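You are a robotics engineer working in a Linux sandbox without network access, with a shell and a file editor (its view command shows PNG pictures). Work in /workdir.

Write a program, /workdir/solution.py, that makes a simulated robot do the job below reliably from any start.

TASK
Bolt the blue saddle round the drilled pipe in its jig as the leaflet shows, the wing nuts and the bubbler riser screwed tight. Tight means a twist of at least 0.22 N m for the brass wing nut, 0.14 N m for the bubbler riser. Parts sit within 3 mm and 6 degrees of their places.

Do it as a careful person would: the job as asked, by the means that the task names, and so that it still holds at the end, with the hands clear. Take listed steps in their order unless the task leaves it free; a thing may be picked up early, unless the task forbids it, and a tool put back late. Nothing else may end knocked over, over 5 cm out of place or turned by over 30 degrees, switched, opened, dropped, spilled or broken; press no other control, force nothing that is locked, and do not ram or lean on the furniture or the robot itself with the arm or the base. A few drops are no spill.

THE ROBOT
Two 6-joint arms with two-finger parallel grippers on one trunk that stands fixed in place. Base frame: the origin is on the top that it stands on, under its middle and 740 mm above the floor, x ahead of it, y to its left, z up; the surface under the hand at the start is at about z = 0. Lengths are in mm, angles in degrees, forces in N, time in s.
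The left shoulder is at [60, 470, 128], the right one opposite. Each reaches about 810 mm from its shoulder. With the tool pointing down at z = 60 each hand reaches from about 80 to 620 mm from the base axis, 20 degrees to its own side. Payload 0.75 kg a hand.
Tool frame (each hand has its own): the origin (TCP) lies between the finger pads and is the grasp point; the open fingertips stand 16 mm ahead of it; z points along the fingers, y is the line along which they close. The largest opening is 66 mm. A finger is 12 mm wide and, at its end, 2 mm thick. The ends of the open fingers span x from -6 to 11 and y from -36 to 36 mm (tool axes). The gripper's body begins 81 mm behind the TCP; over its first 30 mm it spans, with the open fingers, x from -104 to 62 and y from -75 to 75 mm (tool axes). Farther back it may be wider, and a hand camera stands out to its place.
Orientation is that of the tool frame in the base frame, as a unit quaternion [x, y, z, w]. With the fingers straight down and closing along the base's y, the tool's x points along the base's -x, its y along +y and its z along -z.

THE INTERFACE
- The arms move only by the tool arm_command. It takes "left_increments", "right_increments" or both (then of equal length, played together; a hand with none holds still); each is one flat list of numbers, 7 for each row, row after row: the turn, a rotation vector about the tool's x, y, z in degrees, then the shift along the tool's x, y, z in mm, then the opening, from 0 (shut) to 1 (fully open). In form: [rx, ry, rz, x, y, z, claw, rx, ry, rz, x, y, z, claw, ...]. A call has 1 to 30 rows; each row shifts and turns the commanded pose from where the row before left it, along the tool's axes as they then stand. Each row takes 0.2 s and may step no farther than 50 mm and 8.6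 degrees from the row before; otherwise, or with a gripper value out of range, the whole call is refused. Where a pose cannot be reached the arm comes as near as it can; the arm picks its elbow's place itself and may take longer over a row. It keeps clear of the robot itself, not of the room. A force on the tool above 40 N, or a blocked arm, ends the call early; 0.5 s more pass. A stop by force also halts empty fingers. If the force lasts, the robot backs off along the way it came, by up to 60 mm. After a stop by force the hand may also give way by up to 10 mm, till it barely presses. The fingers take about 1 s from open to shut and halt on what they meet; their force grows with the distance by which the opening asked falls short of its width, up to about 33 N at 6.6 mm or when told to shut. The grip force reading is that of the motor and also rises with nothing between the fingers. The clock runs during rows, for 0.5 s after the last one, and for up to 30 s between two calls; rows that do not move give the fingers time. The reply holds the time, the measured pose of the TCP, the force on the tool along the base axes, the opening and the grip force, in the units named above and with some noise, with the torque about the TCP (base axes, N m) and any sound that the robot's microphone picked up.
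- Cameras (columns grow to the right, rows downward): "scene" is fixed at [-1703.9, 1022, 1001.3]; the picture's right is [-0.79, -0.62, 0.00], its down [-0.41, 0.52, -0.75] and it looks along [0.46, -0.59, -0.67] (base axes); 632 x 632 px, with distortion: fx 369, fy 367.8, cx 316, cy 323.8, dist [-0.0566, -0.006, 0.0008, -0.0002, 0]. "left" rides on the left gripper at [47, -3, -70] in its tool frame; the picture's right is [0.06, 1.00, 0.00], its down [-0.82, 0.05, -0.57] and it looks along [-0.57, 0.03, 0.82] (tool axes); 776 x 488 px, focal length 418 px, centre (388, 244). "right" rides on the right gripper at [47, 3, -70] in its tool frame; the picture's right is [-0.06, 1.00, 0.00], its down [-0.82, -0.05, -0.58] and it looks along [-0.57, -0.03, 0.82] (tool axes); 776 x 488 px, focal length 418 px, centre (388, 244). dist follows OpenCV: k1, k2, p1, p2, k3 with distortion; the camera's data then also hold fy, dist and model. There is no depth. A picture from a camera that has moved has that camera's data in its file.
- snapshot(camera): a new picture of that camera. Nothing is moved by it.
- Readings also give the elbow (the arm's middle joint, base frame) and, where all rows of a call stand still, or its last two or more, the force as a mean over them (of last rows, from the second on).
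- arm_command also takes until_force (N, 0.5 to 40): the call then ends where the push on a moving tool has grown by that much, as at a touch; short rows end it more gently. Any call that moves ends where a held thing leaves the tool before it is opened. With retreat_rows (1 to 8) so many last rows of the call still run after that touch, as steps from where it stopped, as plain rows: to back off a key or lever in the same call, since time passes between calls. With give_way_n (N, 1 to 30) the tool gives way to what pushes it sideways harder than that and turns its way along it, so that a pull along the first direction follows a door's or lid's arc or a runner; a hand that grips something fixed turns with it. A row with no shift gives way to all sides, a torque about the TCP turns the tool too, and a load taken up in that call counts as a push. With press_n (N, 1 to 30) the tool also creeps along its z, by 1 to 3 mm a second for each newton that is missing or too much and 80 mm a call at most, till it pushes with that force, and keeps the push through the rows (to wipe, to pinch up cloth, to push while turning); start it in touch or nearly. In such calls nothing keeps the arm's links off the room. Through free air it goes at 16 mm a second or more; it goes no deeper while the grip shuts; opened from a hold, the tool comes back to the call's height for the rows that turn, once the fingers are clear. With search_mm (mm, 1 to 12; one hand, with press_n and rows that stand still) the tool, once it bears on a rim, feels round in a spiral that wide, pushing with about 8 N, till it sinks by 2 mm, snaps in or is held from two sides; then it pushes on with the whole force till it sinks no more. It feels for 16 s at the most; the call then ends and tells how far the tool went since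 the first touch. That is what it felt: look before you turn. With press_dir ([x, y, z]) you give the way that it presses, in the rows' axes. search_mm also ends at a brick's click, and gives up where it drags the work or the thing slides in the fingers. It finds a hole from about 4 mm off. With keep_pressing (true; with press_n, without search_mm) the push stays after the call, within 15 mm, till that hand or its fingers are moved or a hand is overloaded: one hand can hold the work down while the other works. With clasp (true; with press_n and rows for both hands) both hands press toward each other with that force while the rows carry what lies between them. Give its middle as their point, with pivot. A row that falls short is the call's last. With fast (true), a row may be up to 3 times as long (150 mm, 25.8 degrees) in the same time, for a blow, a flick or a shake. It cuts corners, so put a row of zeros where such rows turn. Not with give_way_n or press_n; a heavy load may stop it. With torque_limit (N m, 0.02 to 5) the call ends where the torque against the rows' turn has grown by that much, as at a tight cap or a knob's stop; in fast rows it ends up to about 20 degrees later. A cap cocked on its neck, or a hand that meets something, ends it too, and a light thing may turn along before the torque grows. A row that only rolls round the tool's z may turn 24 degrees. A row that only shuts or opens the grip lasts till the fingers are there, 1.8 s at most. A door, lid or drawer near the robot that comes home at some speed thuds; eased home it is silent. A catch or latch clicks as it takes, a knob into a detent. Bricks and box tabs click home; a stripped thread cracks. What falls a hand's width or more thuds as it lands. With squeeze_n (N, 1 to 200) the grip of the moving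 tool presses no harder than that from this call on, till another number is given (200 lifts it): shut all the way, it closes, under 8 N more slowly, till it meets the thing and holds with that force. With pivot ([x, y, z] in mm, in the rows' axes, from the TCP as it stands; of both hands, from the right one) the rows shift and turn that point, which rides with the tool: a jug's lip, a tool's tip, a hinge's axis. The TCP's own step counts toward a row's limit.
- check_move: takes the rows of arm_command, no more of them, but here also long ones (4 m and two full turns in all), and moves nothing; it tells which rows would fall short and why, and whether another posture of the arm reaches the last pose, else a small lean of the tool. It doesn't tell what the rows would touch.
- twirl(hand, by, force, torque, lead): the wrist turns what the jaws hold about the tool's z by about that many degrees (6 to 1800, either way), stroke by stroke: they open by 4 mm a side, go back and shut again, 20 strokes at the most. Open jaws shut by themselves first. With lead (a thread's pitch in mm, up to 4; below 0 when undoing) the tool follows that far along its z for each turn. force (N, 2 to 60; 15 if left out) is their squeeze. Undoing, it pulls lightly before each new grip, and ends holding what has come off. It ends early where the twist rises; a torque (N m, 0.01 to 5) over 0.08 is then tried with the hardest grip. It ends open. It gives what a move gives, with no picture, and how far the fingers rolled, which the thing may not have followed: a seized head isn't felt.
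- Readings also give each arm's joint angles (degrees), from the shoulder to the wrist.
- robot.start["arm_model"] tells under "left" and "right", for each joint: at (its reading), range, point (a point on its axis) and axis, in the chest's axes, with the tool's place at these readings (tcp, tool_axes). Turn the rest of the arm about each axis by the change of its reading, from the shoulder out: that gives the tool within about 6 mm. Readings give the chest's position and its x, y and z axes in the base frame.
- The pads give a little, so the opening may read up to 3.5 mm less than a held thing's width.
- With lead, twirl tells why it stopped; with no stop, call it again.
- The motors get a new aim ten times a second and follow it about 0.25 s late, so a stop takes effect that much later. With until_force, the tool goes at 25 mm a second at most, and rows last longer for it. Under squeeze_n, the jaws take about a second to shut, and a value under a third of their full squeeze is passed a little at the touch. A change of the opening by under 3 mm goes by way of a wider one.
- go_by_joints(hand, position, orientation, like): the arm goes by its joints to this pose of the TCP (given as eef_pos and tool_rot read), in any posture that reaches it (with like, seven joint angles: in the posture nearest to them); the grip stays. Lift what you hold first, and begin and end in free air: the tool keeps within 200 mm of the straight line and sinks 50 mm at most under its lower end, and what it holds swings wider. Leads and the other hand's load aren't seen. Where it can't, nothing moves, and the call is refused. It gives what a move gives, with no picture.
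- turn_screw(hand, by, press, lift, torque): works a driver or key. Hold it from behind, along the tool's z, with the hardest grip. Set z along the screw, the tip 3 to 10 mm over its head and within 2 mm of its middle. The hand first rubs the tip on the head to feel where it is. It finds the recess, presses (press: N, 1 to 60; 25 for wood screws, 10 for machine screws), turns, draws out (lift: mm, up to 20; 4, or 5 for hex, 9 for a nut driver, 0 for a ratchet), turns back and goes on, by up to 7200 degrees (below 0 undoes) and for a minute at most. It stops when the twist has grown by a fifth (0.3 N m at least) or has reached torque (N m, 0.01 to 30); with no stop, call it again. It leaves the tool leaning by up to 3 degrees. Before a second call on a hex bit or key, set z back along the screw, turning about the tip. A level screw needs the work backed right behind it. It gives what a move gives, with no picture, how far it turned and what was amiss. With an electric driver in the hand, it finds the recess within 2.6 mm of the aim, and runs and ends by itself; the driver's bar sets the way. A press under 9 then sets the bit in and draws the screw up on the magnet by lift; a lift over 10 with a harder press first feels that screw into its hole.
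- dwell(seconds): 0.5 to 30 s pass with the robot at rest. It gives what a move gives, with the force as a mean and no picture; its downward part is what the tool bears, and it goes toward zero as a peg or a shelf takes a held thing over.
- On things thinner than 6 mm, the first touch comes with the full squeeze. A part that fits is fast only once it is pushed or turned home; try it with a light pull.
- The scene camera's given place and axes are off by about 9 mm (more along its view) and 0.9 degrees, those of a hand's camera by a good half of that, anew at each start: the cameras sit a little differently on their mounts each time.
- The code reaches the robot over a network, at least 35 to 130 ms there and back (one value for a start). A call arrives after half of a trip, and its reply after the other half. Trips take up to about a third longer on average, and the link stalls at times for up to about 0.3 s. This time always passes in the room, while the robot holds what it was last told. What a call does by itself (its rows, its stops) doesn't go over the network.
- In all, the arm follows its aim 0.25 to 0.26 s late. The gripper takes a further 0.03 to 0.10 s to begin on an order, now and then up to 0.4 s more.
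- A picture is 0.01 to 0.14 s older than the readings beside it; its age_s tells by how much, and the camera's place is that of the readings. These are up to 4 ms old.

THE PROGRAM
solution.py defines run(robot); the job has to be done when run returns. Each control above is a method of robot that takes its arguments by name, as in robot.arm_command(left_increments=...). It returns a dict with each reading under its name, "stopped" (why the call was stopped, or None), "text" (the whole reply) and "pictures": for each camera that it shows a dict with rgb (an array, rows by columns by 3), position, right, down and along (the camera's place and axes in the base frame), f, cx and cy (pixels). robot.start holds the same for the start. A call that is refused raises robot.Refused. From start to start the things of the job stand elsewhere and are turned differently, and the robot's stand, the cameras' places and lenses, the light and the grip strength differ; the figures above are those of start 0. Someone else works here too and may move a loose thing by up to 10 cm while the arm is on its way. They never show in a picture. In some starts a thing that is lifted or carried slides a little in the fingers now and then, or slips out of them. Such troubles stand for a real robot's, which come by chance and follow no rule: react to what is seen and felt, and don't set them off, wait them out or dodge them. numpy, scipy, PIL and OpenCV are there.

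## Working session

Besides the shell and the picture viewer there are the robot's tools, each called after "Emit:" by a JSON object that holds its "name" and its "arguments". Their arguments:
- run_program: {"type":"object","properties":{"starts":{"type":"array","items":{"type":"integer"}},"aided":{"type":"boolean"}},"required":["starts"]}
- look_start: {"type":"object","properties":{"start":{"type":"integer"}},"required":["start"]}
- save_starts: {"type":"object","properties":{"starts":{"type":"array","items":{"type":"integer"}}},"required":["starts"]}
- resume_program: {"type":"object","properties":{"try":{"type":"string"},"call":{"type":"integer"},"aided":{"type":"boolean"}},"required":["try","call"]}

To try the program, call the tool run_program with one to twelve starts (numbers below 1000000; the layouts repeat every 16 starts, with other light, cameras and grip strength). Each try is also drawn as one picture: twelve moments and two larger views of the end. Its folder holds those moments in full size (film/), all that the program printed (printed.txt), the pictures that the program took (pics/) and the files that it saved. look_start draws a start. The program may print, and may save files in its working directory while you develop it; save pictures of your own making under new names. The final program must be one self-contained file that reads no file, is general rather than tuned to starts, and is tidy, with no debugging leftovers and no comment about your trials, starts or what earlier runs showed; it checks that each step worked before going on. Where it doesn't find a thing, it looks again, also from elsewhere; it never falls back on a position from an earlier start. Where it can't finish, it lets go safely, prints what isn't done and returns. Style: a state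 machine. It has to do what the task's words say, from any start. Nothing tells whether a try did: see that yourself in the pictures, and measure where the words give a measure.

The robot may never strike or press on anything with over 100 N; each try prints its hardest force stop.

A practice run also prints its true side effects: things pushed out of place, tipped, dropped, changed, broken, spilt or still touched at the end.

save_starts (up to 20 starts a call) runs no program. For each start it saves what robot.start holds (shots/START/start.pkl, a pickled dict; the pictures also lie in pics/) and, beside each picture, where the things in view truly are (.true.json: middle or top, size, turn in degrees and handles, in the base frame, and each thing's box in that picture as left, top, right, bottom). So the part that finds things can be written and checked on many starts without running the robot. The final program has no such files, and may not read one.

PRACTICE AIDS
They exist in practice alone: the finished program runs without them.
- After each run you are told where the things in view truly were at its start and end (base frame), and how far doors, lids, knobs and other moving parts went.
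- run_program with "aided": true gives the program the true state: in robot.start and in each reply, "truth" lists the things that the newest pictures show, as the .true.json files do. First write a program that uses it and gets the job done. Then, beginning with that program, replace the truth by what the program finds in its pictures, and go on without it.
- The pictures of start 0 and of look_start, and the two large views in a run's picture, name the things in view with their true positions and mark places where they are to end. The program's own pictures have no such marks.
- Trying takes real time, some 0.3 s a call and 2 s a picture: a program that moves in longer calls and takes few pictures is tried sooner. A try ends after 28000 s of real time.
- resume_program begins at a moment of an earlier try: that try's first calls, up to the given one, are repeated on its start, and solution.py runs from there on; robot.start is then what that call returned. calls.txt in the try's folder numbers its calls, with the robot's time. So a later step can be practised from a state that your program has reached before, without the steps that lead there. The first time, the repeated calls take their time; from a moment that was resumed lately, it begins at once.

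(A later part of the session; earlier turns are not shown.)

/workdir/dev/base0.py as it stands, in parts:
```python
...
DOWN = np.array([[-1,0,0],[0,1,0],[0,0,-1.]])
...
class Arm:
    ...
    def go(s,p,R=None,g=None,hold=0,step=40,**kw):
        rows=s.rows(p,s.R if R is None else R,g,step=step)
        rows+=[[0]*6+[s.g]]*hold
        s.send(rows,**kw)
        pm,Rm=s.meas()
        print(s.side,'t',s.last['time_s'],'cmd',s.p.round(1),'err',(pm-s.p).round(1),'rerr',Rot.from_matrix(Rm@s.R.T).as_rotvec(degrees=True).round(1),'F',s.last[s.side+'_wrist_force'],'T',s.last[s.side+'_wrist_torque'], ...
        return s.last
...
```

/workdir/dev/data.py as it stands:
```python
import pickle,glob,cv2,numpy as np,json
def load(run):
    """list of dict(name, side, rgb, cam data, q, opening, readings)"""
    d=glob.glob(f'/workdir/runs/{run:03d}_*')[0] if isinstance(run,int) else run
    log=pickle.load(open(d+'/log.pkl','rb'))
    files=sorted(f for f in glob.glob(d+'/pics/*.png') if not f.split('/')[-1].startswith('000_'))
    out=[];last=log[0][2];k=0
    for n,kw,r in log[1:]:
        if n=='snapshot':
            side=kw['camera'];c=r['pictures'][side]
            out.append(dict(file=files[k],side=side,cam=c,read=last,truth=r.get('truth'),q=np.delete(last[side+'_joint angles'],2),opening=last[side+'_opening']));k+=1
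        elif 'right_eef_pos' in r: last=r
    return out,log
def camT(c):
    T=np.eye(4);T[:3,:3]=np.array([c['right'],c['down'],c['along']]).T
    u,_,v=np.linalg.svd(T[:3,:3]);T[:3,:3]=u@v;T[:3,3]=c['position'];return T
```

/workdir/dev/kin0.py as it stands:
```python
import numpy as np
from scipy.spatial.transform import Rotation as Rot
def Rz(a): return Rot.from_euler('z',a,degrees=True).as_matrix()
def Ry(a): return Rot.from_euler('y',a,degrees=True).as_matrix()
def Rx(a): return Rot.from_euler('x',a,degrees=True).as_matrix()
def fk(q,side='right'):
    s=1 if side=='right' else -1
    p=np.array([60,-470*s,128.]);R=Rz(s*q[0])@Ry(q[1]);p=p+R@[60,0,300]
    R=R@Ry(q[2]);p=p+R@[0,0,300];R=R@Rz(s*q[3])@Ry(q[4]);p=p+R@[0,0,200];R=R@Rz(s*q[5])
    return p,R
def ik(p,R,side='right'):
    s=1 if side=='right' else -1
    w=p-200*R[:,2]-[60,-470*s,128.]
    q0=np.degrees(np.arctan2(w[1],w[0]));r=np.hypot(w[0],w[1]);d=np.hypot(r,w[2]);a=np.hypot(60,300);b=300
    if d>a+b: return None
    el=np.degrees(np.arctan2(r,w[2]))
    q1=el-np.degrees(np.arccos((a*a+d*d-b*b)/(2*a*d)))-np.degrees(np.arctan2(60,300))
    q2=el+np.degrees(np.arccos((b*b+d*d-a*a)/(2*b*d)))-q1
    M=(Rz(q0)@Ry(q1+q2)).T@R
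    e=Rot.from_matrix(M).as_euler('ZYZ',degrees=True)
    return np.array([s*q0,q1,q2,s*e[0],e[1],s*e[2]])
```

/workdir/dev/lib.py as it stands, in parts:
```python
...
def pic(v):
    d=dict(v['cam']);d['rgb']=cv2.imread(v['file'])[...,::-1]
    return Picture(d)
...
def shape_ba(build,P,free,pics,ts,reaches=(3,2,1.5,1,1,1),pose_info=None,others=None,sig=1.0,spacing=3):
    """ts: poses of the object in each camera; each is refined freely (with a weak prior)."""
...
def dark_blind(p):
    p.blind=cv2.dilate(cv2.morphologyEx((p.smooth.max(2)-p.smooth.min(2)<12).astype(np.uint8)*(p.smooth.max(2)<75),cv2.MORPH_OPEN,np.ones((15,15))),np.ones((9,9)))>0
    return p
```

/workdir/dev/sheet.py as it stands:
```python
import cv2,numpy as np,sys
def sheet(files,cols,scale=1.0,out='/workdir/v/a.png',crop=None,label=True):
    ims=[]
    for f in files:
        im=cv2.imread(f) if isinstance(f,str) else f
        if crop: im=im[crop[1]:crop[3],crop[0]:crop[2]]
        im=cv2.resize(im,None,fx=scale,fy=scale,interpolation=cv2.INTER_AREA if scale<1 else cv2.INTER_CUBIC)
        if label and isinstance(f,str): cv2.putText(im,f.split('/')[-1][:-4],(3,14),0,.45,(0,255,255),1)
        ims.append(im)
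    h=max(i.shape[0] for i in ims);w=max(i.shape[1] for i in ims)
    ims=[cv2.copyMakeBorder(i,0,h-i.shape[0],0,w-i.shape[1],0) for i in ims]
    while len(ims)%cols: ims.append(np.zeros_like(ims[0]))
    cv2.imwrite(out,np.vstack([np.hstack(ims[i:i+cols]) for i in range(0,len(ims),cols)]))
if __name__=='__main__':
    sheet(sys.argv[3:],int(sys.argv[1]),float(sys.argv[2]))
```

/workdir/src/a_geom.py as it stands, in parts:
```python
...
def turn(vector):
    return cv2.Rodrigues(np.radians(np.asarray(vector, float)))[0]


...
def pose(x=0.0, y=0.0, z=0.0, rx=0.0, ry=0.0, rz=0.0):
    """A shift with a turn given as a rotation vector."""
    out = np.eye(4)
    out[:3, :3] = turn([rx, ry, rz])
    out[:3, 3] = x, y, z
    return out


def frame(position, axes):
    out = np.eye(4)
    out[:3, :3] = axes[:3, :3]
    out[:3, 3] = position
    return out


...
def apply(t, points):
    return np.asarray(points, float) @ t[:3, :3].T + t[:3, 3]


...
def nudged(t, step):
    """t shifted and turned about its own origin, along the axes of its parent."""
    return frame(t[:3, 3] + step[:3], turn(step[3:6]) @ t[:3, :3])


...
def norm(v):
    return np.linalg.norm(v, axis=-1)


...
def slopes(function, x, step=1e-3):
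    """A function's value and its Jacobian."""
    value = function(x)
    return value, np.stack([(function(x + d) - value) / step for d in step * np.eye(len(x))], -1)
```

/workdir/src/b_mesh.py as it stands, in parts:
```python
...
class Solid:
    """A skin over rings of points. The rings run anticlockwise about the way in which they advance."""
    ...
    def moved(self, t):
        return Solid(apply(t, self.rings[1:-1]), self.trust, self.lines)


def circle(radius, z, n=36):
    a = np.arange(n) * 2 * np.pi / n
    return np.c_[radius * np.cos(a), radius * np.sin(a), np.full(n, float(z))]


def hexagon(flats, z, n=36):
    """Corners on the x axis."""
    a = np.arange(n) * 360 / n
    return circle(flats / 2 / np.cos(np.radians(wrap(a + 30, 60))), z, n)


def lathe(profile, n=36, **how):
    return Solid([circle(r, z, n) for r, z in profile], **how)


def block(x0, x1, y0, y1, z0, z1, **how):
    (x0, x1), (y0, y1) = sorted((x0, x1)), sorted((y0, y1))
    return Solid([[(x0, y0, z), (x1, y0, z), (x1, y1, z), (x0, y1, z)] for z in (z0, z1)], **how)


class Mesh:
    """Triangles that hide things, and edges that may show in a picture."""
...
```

View /workdir/v/a.png

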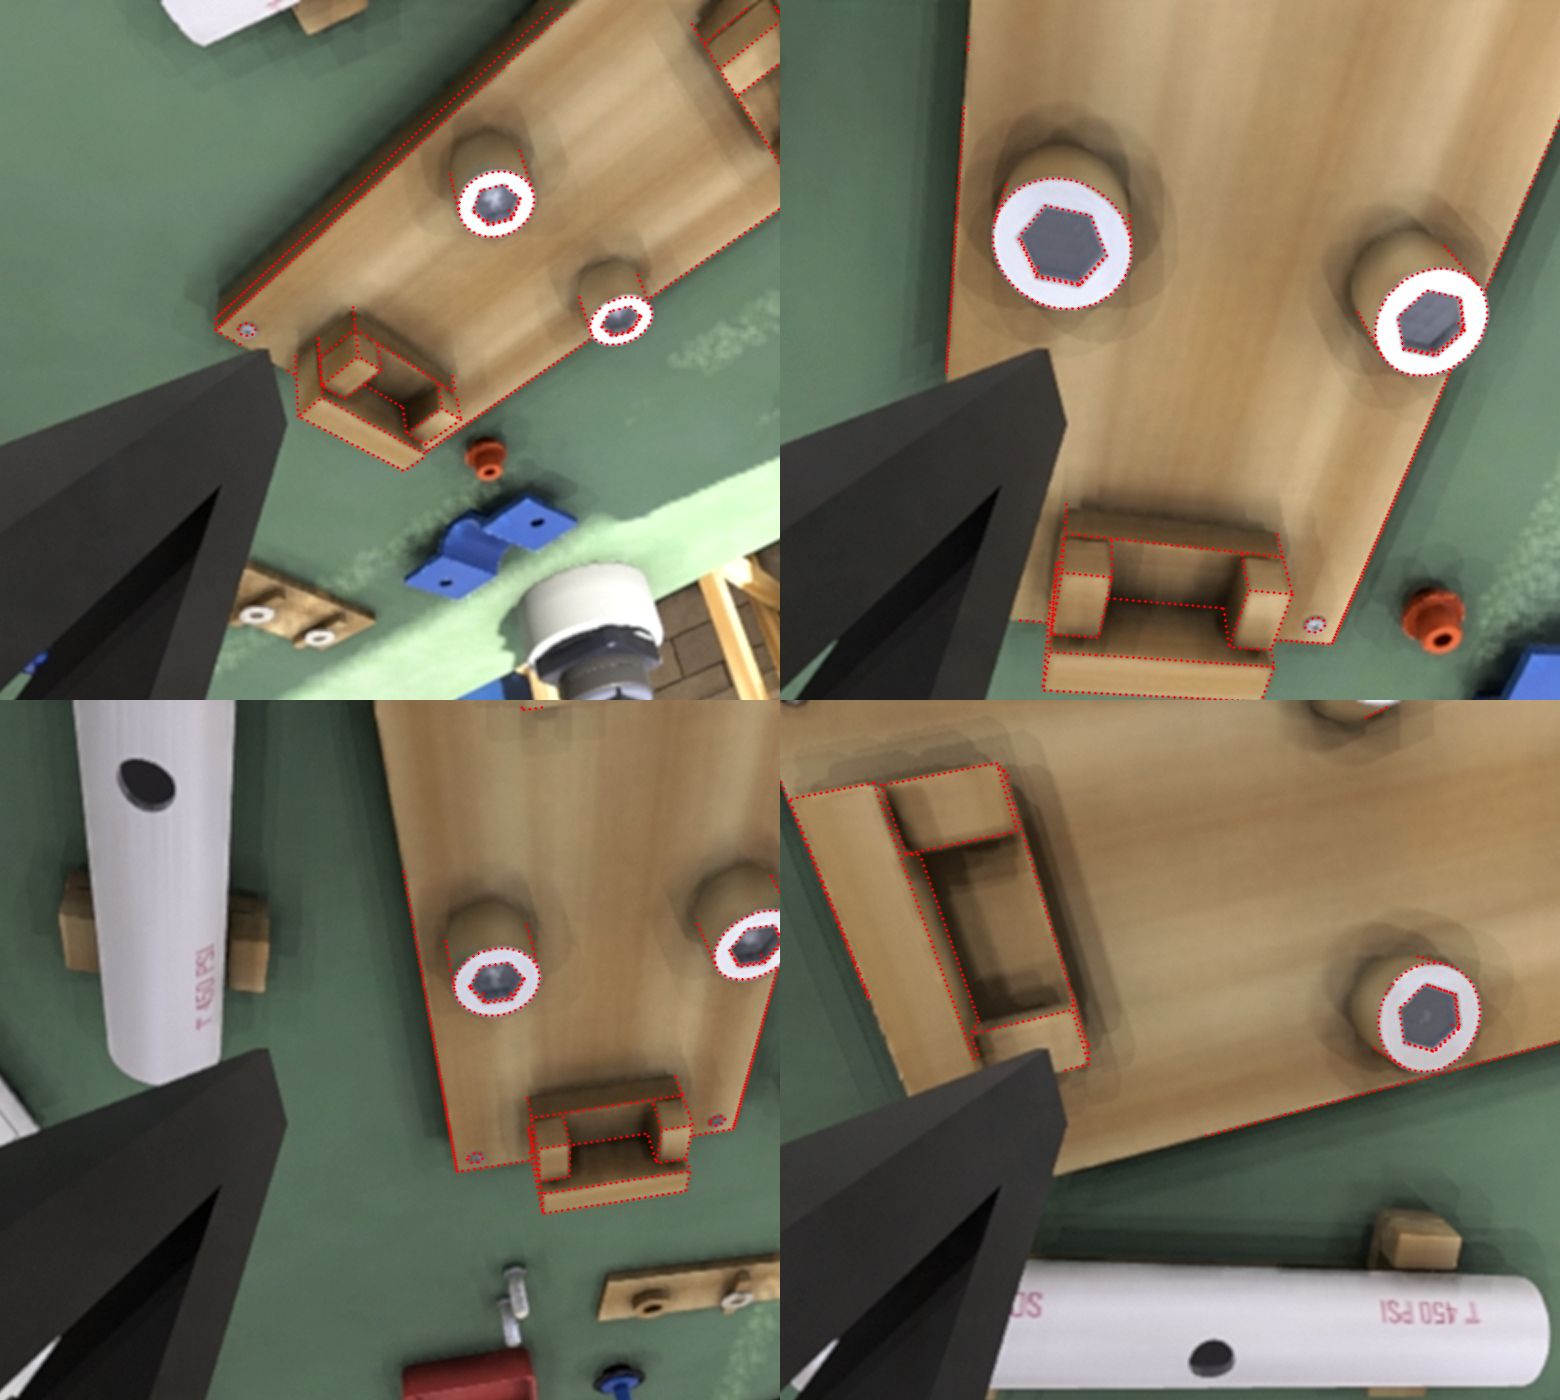

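```bash
cd /workdir; cat > dev/t4.py <<'EOF'
from lib import *
import kin0
from scipy.optimize import least_squares
V,log=load(4);V=V[6:];C=pickle.load(open('/tmp/cams4b.pkl','rb'));J0=pose(299.3,-190.5)
def tool(r): return frame(r['right_eef_pos'],Rotation.from_quat(r['right_tool_rot']).as_matrix())
X=[inv(tool(v['read']))@camT(v['cam']) for v in V]
X0=nudged(X[0],np.mean([gap(x,X[0]) for x in X],0));print('mount',six(X0),np.std([gap(x,X0) for x in X],0))
Q=np.array([kin0.ik(t[:3,3],t[:3,:3]) for t in [camT(v['cam'])@inv(X0) for v in V]]);print('q vs read',(Q-[v['q'] for v in V]).mean(0),(Q-[v['q'] for v in V]).std(0))
def FK(q): return frame(*kin0.fk(q))
def grav(q):
    def U(q):
        p=np.array([0,0,0.]);R=kin0.Rz(q[0])@kin0.Ry(q[1]);u=.8*(R@[20,0,200])[2];p=R@[60,0,300]
        R=R@kin0.Ry(q[2]);u+=.8*(p+R@[0,0,170])[2];p=p+R@[0,0,300];R=R@kin0.Rz(q[3])@kin0.Ry(q[4])@kin0.Rz(q[5]);u+=.8*(p+R@[-10,0,80])[2]
        return np.array([u*9.81e-3])
    return -np.degrees(slopes(U,q)[1][0])
G=np.array([grav(q) for q in Q]);print('G',G.mean(0),G.std(0))
S=np.sign(np.diff(np.r_[[Q[0]],Q],axis=0))
def res(x,mode):
    out=[]
    for q,g,s,c in zip(Q,G,S,C):
        e=x[:6]+x[19:25]*g*('g' in mode)+x[25:31]*s*('s' in mode)+x[31:37]*np.tanh(g/.03)*('b' in mode)+x[37:43]*(q-Q.mean(0))/100*('k' in mode)
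        pred=FK(q+e)@X0@pose(*x[6:12])
        cj=inv(J0)@c;cj[:3,3]*=1+x[18]/100;m=nudged(J0,x[12:18])@cj
        d=gap(pred,m);pt=apply(inv(m),[299,-190,30]);d[:3]=apply(pred,pt)-apply(m,pt)
        out.append(d)
    return np.array(out)
for mode in ('','g','gs','gb','gk','gsbk'):
    s=least_squares(lambda x:np.r_[(res(x,mode)/[.3,.3,.3,.12,.12,.12]).ravel(),x[:6]/3,x[6:9]/4,x[9:12]/.5,x[15:17]/.05,x[19:]/2,x[17]/3],np.zeros(43))
    r=res(s.x,mode);x=s.x
    print(mode,'rms',r.std(0),'\n  off',x[:6],'mount',x[6:12],'jig',x[12:18],'scale',x[18].round(2),'\n  g',x[19:25],'s',x[25:31],'b',x[31:37],'k',x[37:43])
EOF
python3 dev/t4.py
```

```text
mount [ 47.7    2.26 -69.18 -26.88 -28.45  90.24] [0.83 0.58 0.28 0.09 0.08 0.05]
q vs read [-0.14 -0.14  0.14  0.06  0.05 -0.07] [0.08 0.11 0.12 0.07 0.11 0.08]
G [-0.    4.88  3.64 -0.05  0.01  0.01] [0.   1.27 0.13 0.11 0.1  0.01]
 rms [0.15 0.14 0.26 0.09 0.08 0.04] 
  off [ 1.07 -0.17  0.24  1.61 -1.12  1.72] mount [-5.16  0.04 -0.77  0.02 -0.11  0.06] jig [-4.36  7.26 -4.38  0.02  0.03  1.57] scale 1.47 
  g [0. 0. 0. 0. 0. 0.] s [0. 0. 0. 0. 0. 0.] b [0. 0. 0. 0. 0. 0.] k [0. 0. 0. 0. 0. 0.]
g rms [0.15 0.14 0.26 0.09 0.09 0.04] 
  off [ 0.99 -0.04  0.21  1.61 -1.13  1.72] mount [-5.18 -0.17 -0.45  0.02 -0.1   0.07] jig [-3.78  7.22 -4.96  0.02  0.04  1.5 ] scale 1.48 
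  g [ 0.   -0.01 -0.01  0.03  0.08  0.13] s [0. 0. 0. 0. 0. 0.] b [0. 0. 0. 0. 0. 0.] k [0. 0. 0. 0. 0. 0.]
gs rms [0.15 0.13 0.25 0.09 0.08 0.04] 
  off [ 0.87 -0.06  0.15  1.61 -1.11  1.71] mount [-5.18 -0.21 -0.34  0.02 -0.1   0.07] jig [-3.17  6.68 -4.96  0.02  0.04  1.38] scale 1.48 
  g [ 0.   -0.01  0.01  0.1   0.07  0.08] s [ 0.01  0.    0.    0.02 -0.   -0.  ] b [0. 0. 0. 0. 0. 0.] k [0. 0. 0. 0. 0. 0.]
gb rms [0.15 0.14 0.26 0.08 0.09 0.04] 
  off [ 0.96 -0.02  0.17  1.61 -1.12  1.72] mount [-5.19 -0.13 -0.51  0.02 -0.1   0.07] jig [-3.61  7.08 -4.87  0.02  0.04  1.47] scale 1.49 
  g [-0.   -0.01 -0.02  0.1   0.16  0.  ] s [-0.  0.  0. -0.  0. -0.] b [-0.   -0.01  0.08 -0.01 -0.01  0.01] k [0. 0. 0. 0. 0. 0.]
gk rms [0.15 0.14 0.24 0.07 0.07 0.04] 
  off [ 0.66 -0.19  0.01  1.6  -0.88  1.71] mount [-5.2  -0.56  0.08  0.03 -0.11  0.07] jig [-2.71  5.31 -4.42  0.02  0.04  1.19] scale 1.58 
  g [-0.   -0.02  0.03 -0.12 -0.21 -0.09] s [ 0. -0. -0. -0.  0.  0.] b [-0. -0. -0. -0. -0.  0.] k [ 0.51  0.37  0.11 -0.15 -0.32  0.01]
gsbk rms [0.15 0.14 0.23 0.07 0.07 0.04] 
  off [ 0.48 -0.13 -0.07  1.61 -0.88  1.7 ] mount [-5.2  -0.6   0.19  0.03 -0.11  0.07] jig [-1.83  4.61 -4.5   0.03  0.04  1.02] scale 1.57 
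  g [-0.   -0.02  0.06 -0.06 -0.26  0.  ] s [0.   0.   0.01 0.01 0.01 0.01] b [ 0.   -0.06 -0.03 -0.01  0.   -0.01] k [ 0.52  0.38  0.09 -0.23 -0.37  0.  ]
```

```bash
cd /workdir; cat > dev/t5.py <<'EOF'
from lib import *
import kin0
V,log=load(4);V=V[6:]
def tool(r,s='right'): return frame(r[s+'_eef_pos'],Rotation.from_quat(r[s+'_tool_rot']).as_matrix())
A=[];b=[]
for v in V:
    T=tool(v['read']);c=camT(v['cam']);A.append(np.c_[T[:3,:3],np.eye(3)]);b.append(c[:3,3]-T[:3,3])
A=np.concatenate(A);b=np.concatenate(b);x=np.linalg.lstsq(A,b,rcond=None)[0];print(x,(A@x-b).reshape(-1,3).std(0))
for v,r in list(zip(V,(A@x-b).reshape(-1,3)))[:8]:
    T=tool(v['read']);print(r,gap(frame(*kin0.fk(v['q'])),T))
for s in range(16):
    d=pickle.load(open(f'shots/{s}/start.pkl','rb'));print(s,*[apply(inv(tool(d,k)),d['pictures'][k]['position']) for k in('left','right')],d['chest position'])
EOF
python3 dev/t5.py
```

```text
[ 47.3    2.81 -69.94   0.45  -1.08  -0.84] [0.16 0.17 0.17]
[-0.03  0.22  0.09] [ 0.12  0.27 -0.26  0.06  0.02 -0.05]
[-0.04  0.24  0.24] [ 0.18 -0.19 -0.5  -0.06  0.06  0.12]
[ 0.06  0.02 -0.18] [ 0.33  0.47  0.17  0.01 -0.03  0.09]
[-0.1   0.17  0.06] [ 0.34  0.03 -0.69 -0.05  0.06  0.03]
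[-0.22  0.05 -0.22] [ 0.49  0.29  0.07  0.07 -0.06  0.17]
[-0.03  0.11  0.12] [ 0.32  0.39  0.33  0.12 -0.06  0.11]
[-0.06 -0.06 -0.02] [ 0.42  0.32 -0.34 -0.15 -0.04  0.07]
[ 0.16 -0.24 -0.12] [ 0.42  0.21 -0.2  -0.19 -0.1   0.  ]
0 [ 46.92  -3.   -70.68] [ 46.05   2.12 -68.99] [-0.2, 0.1, 127.9]
1 [ 47.39  -2.92 -70.91] [ 47.07   1.8  -69.17] [-0.1, 0.1, 127.7]
2 [ 47.09  -2.51 -71.1 ] [ 47.31   4.11 -69.27] [0.0, 0.1, 128.2]
3 [ 47.2   -2.97 -70.87] [ 47.41   2.09 -68.76] [-0.2, 0.1, 128.0]
4 [ 48.3   -2.75 -70.25] [ 48.01   3.44 -68.93] [0.1, -0.1, 128.0]
5 [ 47.47  -2.71 -70.37] [ 48.04   3.66 -68.68] [-0.1, -0.0, 127.9]
6 [ 47.22  -2.84 -70.76] [ 47.99   3.84 -68.87] [-0.1, 0.1, 127.9]
7 [ 47.32  -2.69 -70.57] [ 46.88   3.74 -69.58] [-0.0, -0.2, 128.1]
8 [ 47.62  -3.06 -70.81] [ 47.87   2.4  -69.26] [-0.2, 0.1, 128.1]
9 [ 47.14  -2.57 -70.88] [ 46.48   3.25 -69.09] [-0.1, 0.0, 128.1]
10 [ 47.22  -2.96 -70.58] [ 45.99   3.04 -69.19] [0.0, -0.0, 128.0]
11 [ 47.12  -2.94 -70.67] [ 46.9    4.05 -69.21] [0.0, -0.1, 127.9]
12 [ 47.82  -2.84 -70.55] [ 47.97   1.92 -69.24] [-0.0, -0.0, 127.9]
13 [ 47.22  -2.8  -70.57] [ 48.23   1.86 -69.15] [0.0, 0.0, 128.1]
14 [ 47.09  -3.06 -70.71] [ 46.86   1.58 -68.78] [-0.0, -0.2, 127.9]
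15 [ 47.23  -2.36 -70.57] [ 46.29   3.59 -67.99] [0.2, 0.1, 128.0]
```

```bash
cd /workdir; cat >> dev/base0.py <<'EOF'
class Log:
    def __init__(s,r): s.r=r; s.start=r.start; s.log=[('start',{},s.strip(r.start))]; s.Refused=r.Refused
    def strip(s,d): return {k:({c:{a:b for a,b in p.items() if a!='rgb'} for c,p in v.items()} if k=='pictures' else v) for k,v in d.items()}
    def __getattr__(s,n):
        def f(**kw):
            d=getattr(s.r,n)(**kw); s.log.append((n,kw,s.strip(d))); return d
        return f
def run(robot):
    robot=Log(robot)
    import contextlib
    try:
        with open('out.txt','w') as f, contextlib.redirect_stdout(f): body(robot)
    finally: pickle.dump(robot.log,open('log.pkl','wb'))
EOF
cat dev/base0.py > solution.py; cat >> solution.py <<'EOF'
def body(robot):
    R=Arm(robot,'right'); L=Arm(robot,'left')
    def snap(A): A.r.snapshot(camera=A.side)
    L.go([300,400,300],DOWN)
    p=np.array([300,-190,120.])
    R.go(p+[0,0,50],DOWN); R.go(p,DOWN,hold=2)
    for ax in range(3):
        for d in [1]*7+[-1]*12+[1]*5:
            p=p+np.eye(3)[ax]*d; R.go(p)
        R.last=robot.dwell(seconds=3); print('dwell',R.last['right_eef_pos']-R.p)
    for g in (1,.8,.6,.4,.2,.1,0):
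        R.go([300,-190,140],Rz(90)@DOWN,g=g,hold=4); snap(R)
    R.go([300,-190,160],DOWN,g=1)
    def look(P,yaw,pitch,d,zmin=70):
        Rt=Rz(yaw)@Ry(pitch)@DOWN
        v=Rt@np.array([-np.sin(np.radians(22)),0,np.cos(np.radians(22))])
        p=np.array(P)-v*d-Rt@[47,3,-70]; p[2]=max(p[2],zmin)
        R.go(R.p*[1,1,0]+[0,0,150]); R.go(p*[1,1,0]+[0,0,150],Rt); R.go(p,Rt,hold=1); snap(R)
    for P,d,z,views in [([136,-19,10],160,60,[(0,0),(80,-25),(170,0),(80,10)]),([202,-74,10],130,50,[(80,0),(70,-25),(170,0)]),
              ([341,61,15],135,50,[(65,-25),(100,-30),(20,-10)]),([148,123,17],125,45,[(80,-25),(60,-15)]),([203,118,17],135,45,[(90,-25),(200,25)]),
              ([309,-370,12],125,45,[(0,0),(51,-25),(141,-20),(-39,-25)]),([393,-480,22],150,70,[(0,0),(-15,-30),(75,-25),(-100,-10)]),
              ([178,-307,44],175,120,[(0,-25),(90,-30),(-90,0)]),([414,-262,25],200,90,[(0,0),(70,-10),(-110,0)])]:
        for yaw,pitch in views: look(P,yaw,pitch,d,z)
    for yaw,pitch in [(0,0),(90,-20),(-60,10),(170,0),(60,20)]: look([295,-183,30],yaw,pitch,230,120)
EOF
```

```text
(no output)
```

Emit:
{"name": "run_program", "arguments": {"starts": [1], "aided": true}}

```text
start 1: the program ran to its end; ended at 256 s after 225 calls; force stops 0; side effects: none; picture: runs/005_start1/film.png
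truly, at the start (base frame, mm): lower saddle half middle [136.0, -19.0, 10.0], turned -175.0 degrees; drilled pipe middle [414.0, -262.0, 25.0], turned -110.0 degrees; saddle outlet middle [393.0, -480.0, 22.0], turned -105.0 degrees; saddle bolt middle [347.0, 98.0, 15.0], turned 2.0 degrees; saddle bolt middle [341.0, 61.0, 15.0], turned -69.0 degrees; brass wing nut middle [309.0, -370.0, 12.0], turned 51.0 degrees; bubbler riser middle [178.0, -307.0, 44.0], turned 5.0 degrees; washer board middle [203.0, 118.0, 8.0], turned -95.0 degrees; new diaphragm middle [270.0, 245.0, 16.0], turned -90.0 degrees; tray middle [380.0, 225.0, 12.0], turned -90.0 degrees; pipe rest middle [413.0, -261.0, 11.0], turned -110.0 degrees; saddle leaflet middle [610.0, -227.0, 133.0], turned -93.0 degrees; test gauge middle [245.0, -600.0, 44.0], turned -90.0 degrees; torn diaphragm middle [440.0, 330.0, 16.0], turned -90.0 degrees
truly, at the end (base frame, mm): lower saddle half middle [136.0, -19.0, 10.0], turned -175.0 degrees; drilled pipe middle [414.0, -262.0, 25.0], turned -110.0 degrees; orange grommet middle [202.0, -74.0, 11.0], turned -13.0 degrees; saddle bolt middle [347.0, 98.0, 15.0], turned 2.0 degrees; saddle bolt middle [341.0, 61.0, 15.0], turned -69.0 degrees; brass wing nut middle [91.0, -231.0, 12.0], turned 76.0 degrees; bubbler riser middle [178.0, -307.0, 44.0], turned 5.0 degrees; new diaphragm middle [270.0, 245.0, 16.0], turned -90.0 degrees; torn diaphragm middle [440.0, 330.0, 16.0], turned -90.0 degrees; washer board middle [203.0, 118.0, 8.0], turned -95.0 degrees; tray middle [380.0, 225.0, 12.0], turned -90.0 degrees; valve leaflet middle [629.0, 460.0, 133.0], turned -90.0 degrees; pipe rest middle [413.0, -261.0, 11.0], turned -110.0 degrees
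```

```bash
cd /workdir; cat > dev/t6.py <<'EOF'
from lib import *
import kin0,re
L=open('runs/005_start1/out.txt').read().split('\n')
rows=[]
for l in L[2:80]:
    if l.startswith('dwell'): print(l);continue
    m=re.findall(r'\[([^\]]*)\]',l);f=lambda s:np.array([float(x) for x in s.replace(',',' ').split()])
    c,e,re_=f(m[0]),f(m[1]),f(m[2])
    if abs(c[2]-120)>10: break
    D=np.diag([-1,1,-1.]);qc=kin0.ik(c,D);qm=kin0.ik(c+e,turn(re_)@D)
    rows.append(np.r_[c-[300,-190,120],c+e-[300,-190,120],qm-qc,f(m[3])])
rows=np.array(rows)
for r in rows[::2]: print(r[:3].astype(int),r[3:6].round(1),r[6:12],r[12:])
V,log=load(4)
EOF
python3 dev/t6.py
```

```text
dwell [-1.9 -1.1 -3.2]
dwell [ 0.1 -2.7 -1.2]
dwell [ 0.7 -1.2 -2.2]
[0 0 0] [1.4 2.1 2.4] [ 0.19 -0.09 -0.37 -0.28 -0.16  0.08] [-0.2 -0.1  2.2]
[2 0 0] [1.8 1.8 1.1] [ 0.34 -0.15 -0.03 -0.27 -0.3   0.33] [-0.4 -1.   1.1]
[4 0 0] [ 2.5 -0.2  0.5] [ 0.27 -0.27  0.25 -0.23 -0.04  0.25] [-2.2 -1.8 -1.1]
[6 0 0] [ 3.3 -0.7 -0.7] [ 0.35 -0.31  0.55 -0.22 -0.15  0.33] [-3.4 -3.  -0.8]
[6 0 0] [ 4.2 -1.2 -0.4] [ 0.2  -0.29  0.46 -0.22 -0.09  0.17] [-2.5 -2.1 -0.6]
[4 0 0] [ 4.3 -1.  -0.3] [-0.02 -0.03  0.1  -0.22  0.02 -0.05] [ 0.1 -0.3  0.9]
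[2 0 0] [ 4.3 -1.  -0.7] [-0.22  0.19 -0.11 -0.3  -0.06 -0.22] [1.5 2.6 0.9]
[0 0 0] [ 2.4  0.  -0.7] [-0.17  0.37 -0.35 -0.22  0.06 -0.2 ] [ 2.   1.5 -0.3]
[-2  0  0] [ 1.3  0.2 -1.2] [-0.26  0.62 -0.57 -0.21  0.17 -0.29] [3.3 2.2 0.5]
[-4  0  0] [-0.9  0.1 -2.3] [-0.22  0.79 -0.56 -0.26  0.22 -0.23] [2.8 3.  0.7]
[-4  0  0] [-1.9 -1.  -3.7] [-0.22  0.71 -0.17 -0.25  0.05 -0.24] [2.9 4.  0.3]
[-2  0  0] [-2.  -1.  -3.7] [ 0.03  0.47  0.15 -0.25 -0.03  0.01] [ 1.5  1.1 -0.1]
[0 0 0] [-2.2 -1.1 -3.6] [ 0.28  0.19  0.48 -0.25 -0.09  0.26] [-0.4  0.3 -1.4]
[0 2 0] [-1.9 -1.2 -2.8] [ 0.03 -0.02  0.6  -0.24  0.15  0.01] [-1.6 -2.5 -0.3]
[0 4 0] [-1.  -0.2 -1.6] [-0.17 -0.3   0.72 -0.26  0.02 -0.18] [-2.  -2.   0.3]
[0 6 0] [-0.6  1.8 -0.4] [-0.17 -0.37  0.58 -0.34  0.18 -0.16] [-2.7 -2.9 -1.5]
[0 6 0] [-0.7  3.4 -0.4] [-0.07 -0.26  0.43 -0.21  0.06 -0.1 ] [-0.8 -3.  -0.8]
[0 4 0] [-0.6  3.5 -0.4] [ 0.13  0.03  0.04 -0.21  0.16  0.09] [-0.3  0.2 -0.2]
[0 2 0] [-0.2  3.4 -0.5] [ 0.31  0.3  -0.29 -0.29  0.16  0.31] [0.  2.1 0.7]
[0 0 0] [ 0.3  1.1 -1.8] [ 0.21  0.57 -0.38 -0.26  0.26  0.2 ] [2.5 3.8 1. ]
[ 0 -2  0] [-0.1  0.1 -2.1] [ 0.36  0.68 -0.46 -0.26  0.23  0.35] [ 2.2  4.  -1. ]
[ 0 -4  0] [-0.4 -1.9 -2.6] [ 0.39  0.76 -0.46 -0.25  0.29  0.38] [3.3 3.3 0.5]
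[ 0 -4  0] [-0.2 -3.1 -1.9] [ 0.25  0.49 -0.25 -0.27  0.2   0.24] [1.4 2.2 0.4]
[ 0 -2  0] [-0.2 -3.2 -1.6] [ 0.04  0.19  0.08 -0.27  0.18  0.03] [ 0.6 -0.2 -0.6]
[0 0 0] [-0.1 -3.1 -1.5] [-0.17 -0.06  0.38 -0.27  0.12 -0.18] [-1.7 -1.  -0.7]
[0 0 2] [-0.5 -3.5 -0.8] [-0.13  0.06  0.49 -0.32  0.11 -0.12] [-2.4 -1.8 -1.9]
[0 0 4] [-0.5 -3.4 -0.4] [-0.16  0.21  0.62 -0.24 -0.1  -0.18] [-0.6 -1.7 -1.5]
[0 0 6] [-0.5 -3.2  0.7] [-0.11  0.34  0.64 -0.31 -0.17 -0.1 ] [-1.3 -1.2 -2.6]
[0 0 6] [-0.6 -3.1  1.7] [-0.08  0.27  0.52 -0.31  0.01 -0.08] [-0.1 -1.8 -0.8]
[0 0 4] [ 0.5 -1.7  1.8] [-0.05  0.2   0.19 -0.34 -0.01 -0.04] [0.8 0.6 0. ]
[0 0 2] [ 0.9 -1.2  1.8] [-0.08  0.06 -0.03 -0.29  0.14 -0.09] [ 0.  -0.6  1. ]
[0 0 0] [ 1.5 -0.2  1.9] [-0.04 -0.05 -0.32 -0.31  0.25 -0.03] [ 0.6 -0.5  1.4]
[ 0  0 -2] [1.7 0.  1.5] [-0.11 -0.19 -0.46 -0.17  0.38 -0.15] [ 1.6 -0.3  1.9]
[ 0  0 -4] [ 1.8  0.5 -0.9] [-0.03 -0.22 -0.34 -0.27  0.08 -0.04] [-0.2  0.9  2.2]
[ 0  0 -4] [ 1.6 -0.2 -2.7] [-0.12 -0.09 -0.14 -0.17 -0.04 -0.16] [-0.3  0.2  0.5]
[ 0  0 -2] [ 0.6 -1.1 -2.6] [-0.03 -0.03  0.16 -0.3  -0.11 -0.03] [-1.7 -1.3 -0.2]
[0 0 0] [ 0.5 -1.5 -2.4] [-0.1   0.15  0.29 -0.21 -0.21 -0.13] [-0.9 -1.4 -0.3]
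```

```bash
cd /workdir; cat > src/d_kin.py <<'EOF'
# ---------------------------------------------------------------- the right arm's kinematics

SHOULDER = np.array([60.0, -470.0, 128.0])
UPPER_ARM, FOREARM, HAND = np.array([60.0, 0.0, 300.0]), 300.0, 200.0
JOINT_LOW = np.array([-175.0, -104.0, 2.0, -175.0, -105.0, -175.0])
JOINT_HIGH = np.array([175.0, 70.0, 178.0, 175.0, 126.0, 175.0])
CAMERA_MOUNT = pose(47.3, 2.8, -69.95, -26.88, -28.45, 90.24)


def forward(q):
    return (pose(*SHOULDER, rz=q[0]) @ pose(ry=q[1]) @ pose(*UPPER_ARM, ry=q[2]) @ pose(z=FOREARM, rz=q[3])
            @ pose(ry=q[4]) @ pose(z=HAND, rz=q[5]))


def joints_for(tool):
    """Elbow-up joint angles for a tool pose; beyond its reach, those of the stretched arm."""
    wrist = tool[:3, 3] - HAND * tool[:3, 2] - SHOULDER
    upper, span = norm(UPPER_ARM), norm(wrist)
    swing = np.degrees(np.arctan2(wrist[1], wrist[0]))
    dip = np.degrees(np.arctan2(norm(wrist[:2]), wrist[2]))
    at_shoulder, at_wrist = (np.degrees(np.arccos(np.clip((a * a + span * span - b * b) / (2 * a * span), -1, 1)))
                             for a, b in ((upper, FOREARM), (FOREARM, upper)))
    lift = dip - at_shoulder - np.degrees(np.arctan2(UPPER_ARM[0], UPPER_ARM[2]))
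    rest = (turn([0, 0, swing]) @ turn([0, dip + at_wrist, 0])).T @ tool[:3, :3]
    return np.r_[swing, lift, dip + at_wrist - lift, np.degrees(
        [np.arctan2(rest[1, 2], rest[0, 2]), np.arccos(np.clip(rest[2, 2], -1, 1)), np.arctan2(rest[2, 1], -rest[2, 0])])]
EOF
cat > dev/cal0.py <<'EOF'
from lib import *
def jigmesh(P):
    s=[block(-P['bx'],P['bx'],-P['by'],P['by'],0,P['bz'],lines={0:0.2})]
    for a in (-1,1):
        s.append(Solid([circle(P['pr'],P['bz']),circle(P['pr'],P['pz']),hexagon(P['h1'],P['pz']),hexagon(P['h1'],P['pz']-P['hd'])],trust=.2,lines={0:0,1:2,2:1,3:0.1}).moved(pose(x=a*P['px'])))
        s.append(block(-P['wx'],P['wx'],a*P['wy0'],a*P['wy1'],P['bz'],P['wz'],trust=.5,lines={0:0}))
        s.append(block(-P['wx'],P['wx'],a*P['cy'],a*P['wy0'],P['bz'],P['cz'],trust=.3,lines={0:0}))
        for b in (-1,1):
            s.append(block(b*P['sx'],b*P['wx'],a*P['cy'],a*P['wy0'],P['cz'],P['sz'],trust=.3,lines={0:0}))
            s.append(lathe([(P['scr'],P['bz']),(P['scr'],P['bz']+.3)],n=18,trust=0,lines={1:2}).moved(pose(b*P['scx'],a*P['scy'])))
    return Mesh(s)
P={'bx': 61.4, 'by': 123.6, 'bz': 19.5, 'pr': 12.82, 'pz': 43.0, 'h1': 14.25, 'hd': 5.0, 'px': 39.5, 'wx': 29.49, 'wy0': 100.15, 'wy1': 114.46, 'wz': 53.16, 'cy': 79.04, 'cz': 31.99, 'sx': 17.56, 'sz': 47.02, 'scr': 3.32, 'scx': 52.89, 'scy': 115.39}
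P={k:v*40/39.5-(4.75 if k.endswith('z') else 0) for k,v in P.items()}
def qof(v): return joints_for(camT(v['cam'])@inv(CAMERA_MOUNT))
def cam(x,q): return forward(q+np.r_[1.0,x[:5]])@CAMERA_MOUNT@pose(*x[5:11])
def jig(x): return pose(x[11],x[12],x[14],rz=x[13])
if __name__=='__main__':
    print({k:round(v,1) for k,v in P.items()})
    V4=load(4)[0][6:];V5=load(5)[0];V=V4+V5[-5:]
    pics=[dark_blind(pic(v)) for v in V];Q=[qof(v) for v in V];M=jigmesh(P)
    x=np.r_[-.17,.24,1.61,-1.12,1.72,-5.16,0,-.77,0,0,0,295,-183.2,1.57,0]
    x[5:8]=CAMERA_MOUNT[:3,:3].T@np.zeros(3)+x[5:8]
    sig=np.r_[[2]*5,[4]*3,[.4]*3,50,50,20,1]
    for it in range(2):
        f=Fit(lambda x:[(p,M,inv(cam(x,q))@jig(x),True) for p,q in zip(pics,Q)],x,x*np.r_[[0]*11,1,1,1,0],np.diag(1/sig**2),reaches=(4,2,1.5,1) if it==0 else (1,1),spacing=6);x=f.x
        print(x,np.mean(list(f.support.values())))
        P,ts=shape_ba(jigmesh,P,[k for k in P if k not in('px',)],pics,[inv(cam(x,q))@jig(x) for q in Q],reaches=(1.5,1,1),pose_info=np.diag(1/np.r_[[.1]*3,[.05]*3]**2));M=jigmesh(P)
    pickle.dump((x,P),open('/workdir/dev/cal_start1.pkl','wb'))
    ims=[]
    for v in V5[7:-5]: ims.append(v['file'])
    sheet(ims,5,.4)
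EOF
python3 dev/cal0.py
```

```text
{'bx': 62.2, 'by': 125.2, 'bz': 15.0, 'pr': 13.0, 'pz': 38.8, 'h1': 14.4, 'hd': 5.1, 'px': 40.0, 'wx': 29.9, 'wy0': 101.4, 'wy1': 115.9, 'wz': 49.1, 'cy': 80.0, 'cz': 27.6, 'sx': 17.8, 'sz': 42.9, 'scr': 3.4, 'scx': 53.6, 'scy': 116.9}
[   0.05    0.14    1.61   -1.09    1.72   -4.71   -0.35   -0.68   -0.04   -0.17    0.01  295.3  -183.51    1.52   -0.43] 0.8365364267720992
rms 0.279 {'bx': 62.17, 'by': 125.15, 'bz': 15.05, 'pr': 13.0, 'pz': 38.73, 'h1': 14.44, 'hd': 4.34, 'px': 40.0, 'wx': 29.85, 'wy0': 101.42, 'wy1': 115.91, 'wz': 49.13, 'cy': 80.09, 'cz': 27.59, 'sx': 17.79, 'sz': 42.9, 'scr': 3.37, 'scx': 53.52, 'scy': 116.81}
[   0.05    0.14    1.61   -1.09    1.72   -4.7    -0.36   -0.72   -0.05   -0.18    0.01  295.31 -183.5     1.52   -0.36] 0.8388692079083695
rms 0.28 {'bx': 62.17, 'by': 125.15, 'bz': 15.06, 'pr': 13.0, 'pz': 38.73, 'h1': 14.44, 'hd': 2.29, 'px': 40.0, 'wx': 29.85, 'wy0': 101.43, 'wy1': 115.92, 'wz': 49.14, 'cy': 80.1, 'cz': 27.58, 'sx': 17.79, 'sz': 42.91, 'scr': 3.37, 'scx': 53.52, 'scy': 116.82}
```

View /workdir/v/a.png

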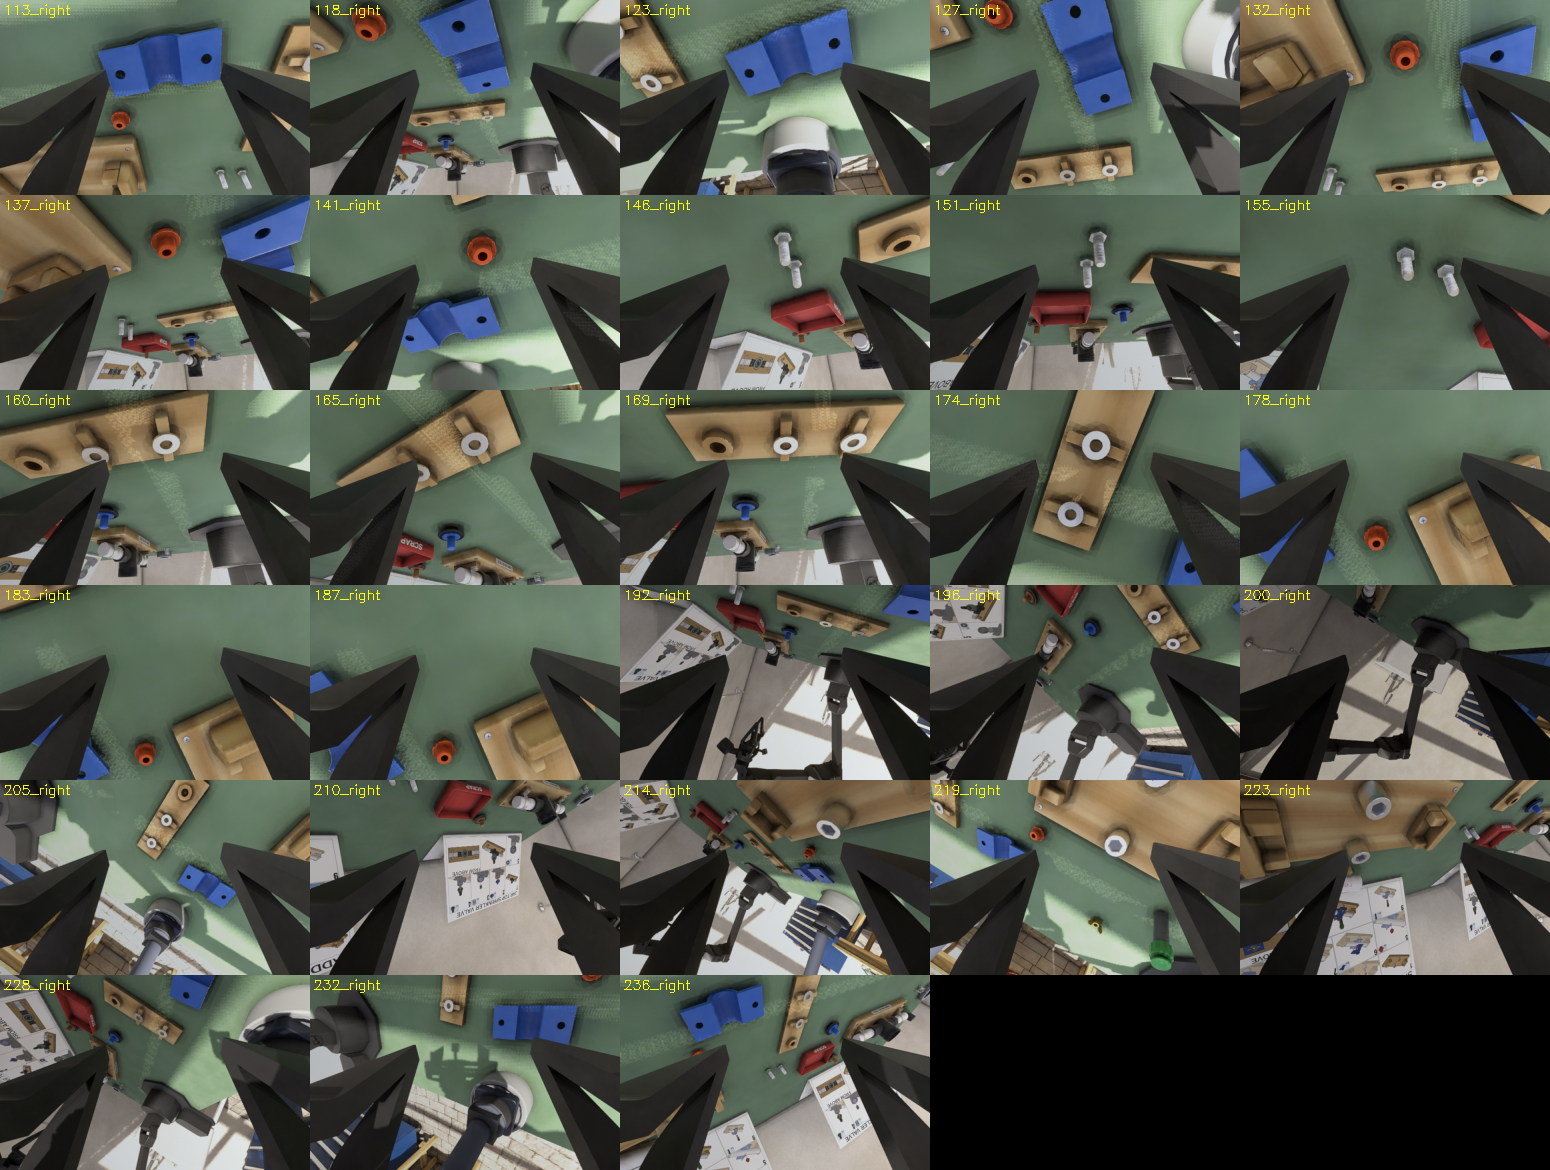

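```bash
cd /workdir; tail -n 75 runs/005_start1/out.txt | head -8 | cut -c1-230; python3 - <<'EOF'
import sys;sys.path.insert(0,'dev')
from lib import *
V,log=load(5)
for n,kw,r in log:
    if n=='arm_command' and len(r['text'].split('\n'))!=18+0 and r['time_s']>150 and r['time_s']<175: print(r['time_s'],[l for l in r['text'].split('\n') if not l.startswith(('left_','right_','chest','time_s'))])
EOF
```

```text
right t 131.4 cmd [332.5  35.7 150. ] err [ -2.6  -2.3 -21.1] rerr [-2.1  0.7  0.4] F [0.6, -0.1, -2.4] T [0.04, 0.0, 0.05] op 65.9 0.1 J [61.3, 29.1, 0.0, 70.1, 1.6, 58.1, -4.8] 
right t 133.1 cmd [349.3  31.3 150. ] err [-1.1 -2.4 -4.4] rerr [-1.1 -0.  -0.2] F [-4.0, -5.4, -0.8] T [-0.01, -0.04, -0.05] op 65.9 0.1 J [52.9, 31.5, 0.0, 64.7, 23.1, 65.0, -53.2] 
right t 134.5 cmd [349.3  31.3  61. ] err [-0.1 -0.3  0.8] rerr [-0.3 -0.3  0. ] F [0.7, 1.8, 1.6] T [-0.08, 0.02, 0.01] op 65.9 0.1 J [52.9, 35.8, 0.0, 73.9, 27.1, 52.3, -60.6] 
right t 135.7 cmd [349.3  31.3 150. ] err [ -0.1  -1.1 -20.2] rerr [-2.   0.7  0. ] F [-0.2, 0.3, -1.9] T [0.06, -0.02, 0.0] op 65.9 0.1 J [52.9, 33.3, 0.0, 64.5, 23.3, 64.9, -53.7] 
right t 138.5 cmd [329.7  53.7 150. ] err [ 3.4 -1.6 -1.2] rerr [-0.5 -0.2  0.2] F [-1.4, -5.2, -0.4] T [0.03, 0.0, 0.05] op 65.9 0.2 J [64.9, 55.4, 0.0, 16.0, -7.6, 101.7, 42.6] 
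right t 139.9 cmd [329.7  53.7  68.7] err [  3.7  -0.5 -14.7] rerr [-1.7  0.3  0.1] F [4.3, 8.6, 0.0] T [-0.06, 0.06, 0.03] op 65.9 0.1 J [64.9, 51.3, 0.0, 42.2, -7.5, 81.1, 45.5] 
right t 141.2 cmd [329.7  53.7 150. ] err [ 2.9 -2.  -1.1] rerr [-0.4 -0.2 -0.6] F [-2.7, -4.4, -0.8] T [0.02, 0.01, -0.09] op 65.9 0.1 J [64.9, 55.2, 0.0, 16.4, -7.6, 101.6, 43.4] 
right t 143.3 cmd [147.6 103.5 150. ] err [  3.1  -0.  -16.7] rerr [-2.1 -0.5 -0.4] F [1.6, 7.5, 0.6] T [-0.06, 0.03, -0.04] op 65.9 0.1 J [81.6, 30.9, 0.0, 66.3, -1.8, 59.9, 2.3] 
151.3 ["right joints allow a turn about the tool's z of: [190.0, -150.0]"]
152.7 ["right joints allow a turn about the tool's z of: [190.0, -150.0]"]
153.9 ["right joints allow a turn about the tool's z of: [190.0, -150.0]"]
157.7 ["right joints allow a turn about the tool's z of: [290.0, -60.0]"]
159.1 ["right joints allow a turn about the tool's z of: [280.0, -60.0]"]
160.4 ["right joints allow a turn about the tool's z of: [290.0, -60.0]"]
162.4 ['right hand out of reach, approached as far as the arm can: row 7 (row 7: joint 6 at its end (1 is at the shoulder); short by 3.0 mm and 1.0 degrees)', "right joints allow a turn about the tool's z of: [350.0, 0.0]"]
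163.8 ["right joints allow a turn about the tool's z of: [350.0, 0.0]"]
165.0 ["right joints allow a turn about the tool's z of: [350.0, 0.0]"]
165.8 ['right hand out of reach, approached as far as the arm can: row 1 (row 1: joint 6 at its end (1 is at the shoulder); short by 1.0 mm and 6.0 degrees)', "right joints allow a turn about the tool's z of: [350.0, 0.0]"]
167.2 ["right joints allow a turn about the tool's z of: [350.0, 0.0]"]
168.5 ["right joints allow a turn about the tool's z of: [350.0, 0.0]"]
169.2 ['right hand out of reach, approached as far as the arm can: row 1 (row 1: joint 6 at its end (1 is at the shoulder); short by 1.0 mm and 4.0 degrees)', "right joints allow a turn about the tool's z of: [350.0, 0.0]"]
170.6 ["right joints allow a turn about the tool's z of: [350.0, 0.0]"]
171.9 ["right joints allow a turn about the tool's z of: [350.0, 0.0]"]
```

```bash
cd /workdir; python3 - <<'EOF'
import sys;sys.path.insert(0,'dev')
from lib import *
V,log=load(5)
print([v['opening'] for v in V[:7]])
ims=[]
for i in (0,2,4,5):
    im=cv2.imread(V[i]['file']);im=(255*(im/255)**.55).astype(np.uint8)
    for x in range(0,776,50): cv2.putText(im,str(x),(x-10,20),0,.35,(0,0,255),1); cv2.line(im,(x,0),(x,8),(0,0,255))
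    for y in range(0,488,50): cv2.putText(im,str(y),(10,y+4),0,.35,(0,0,255),1); cv2.line(im,(0,y),(8,y),(0,0,255))
    ims.append(im)
sheet(ims,2)
EOF
```

```text
[66.0, 53.0, 39.9, 26.1, 13.1, 6.0, 0.0]
```

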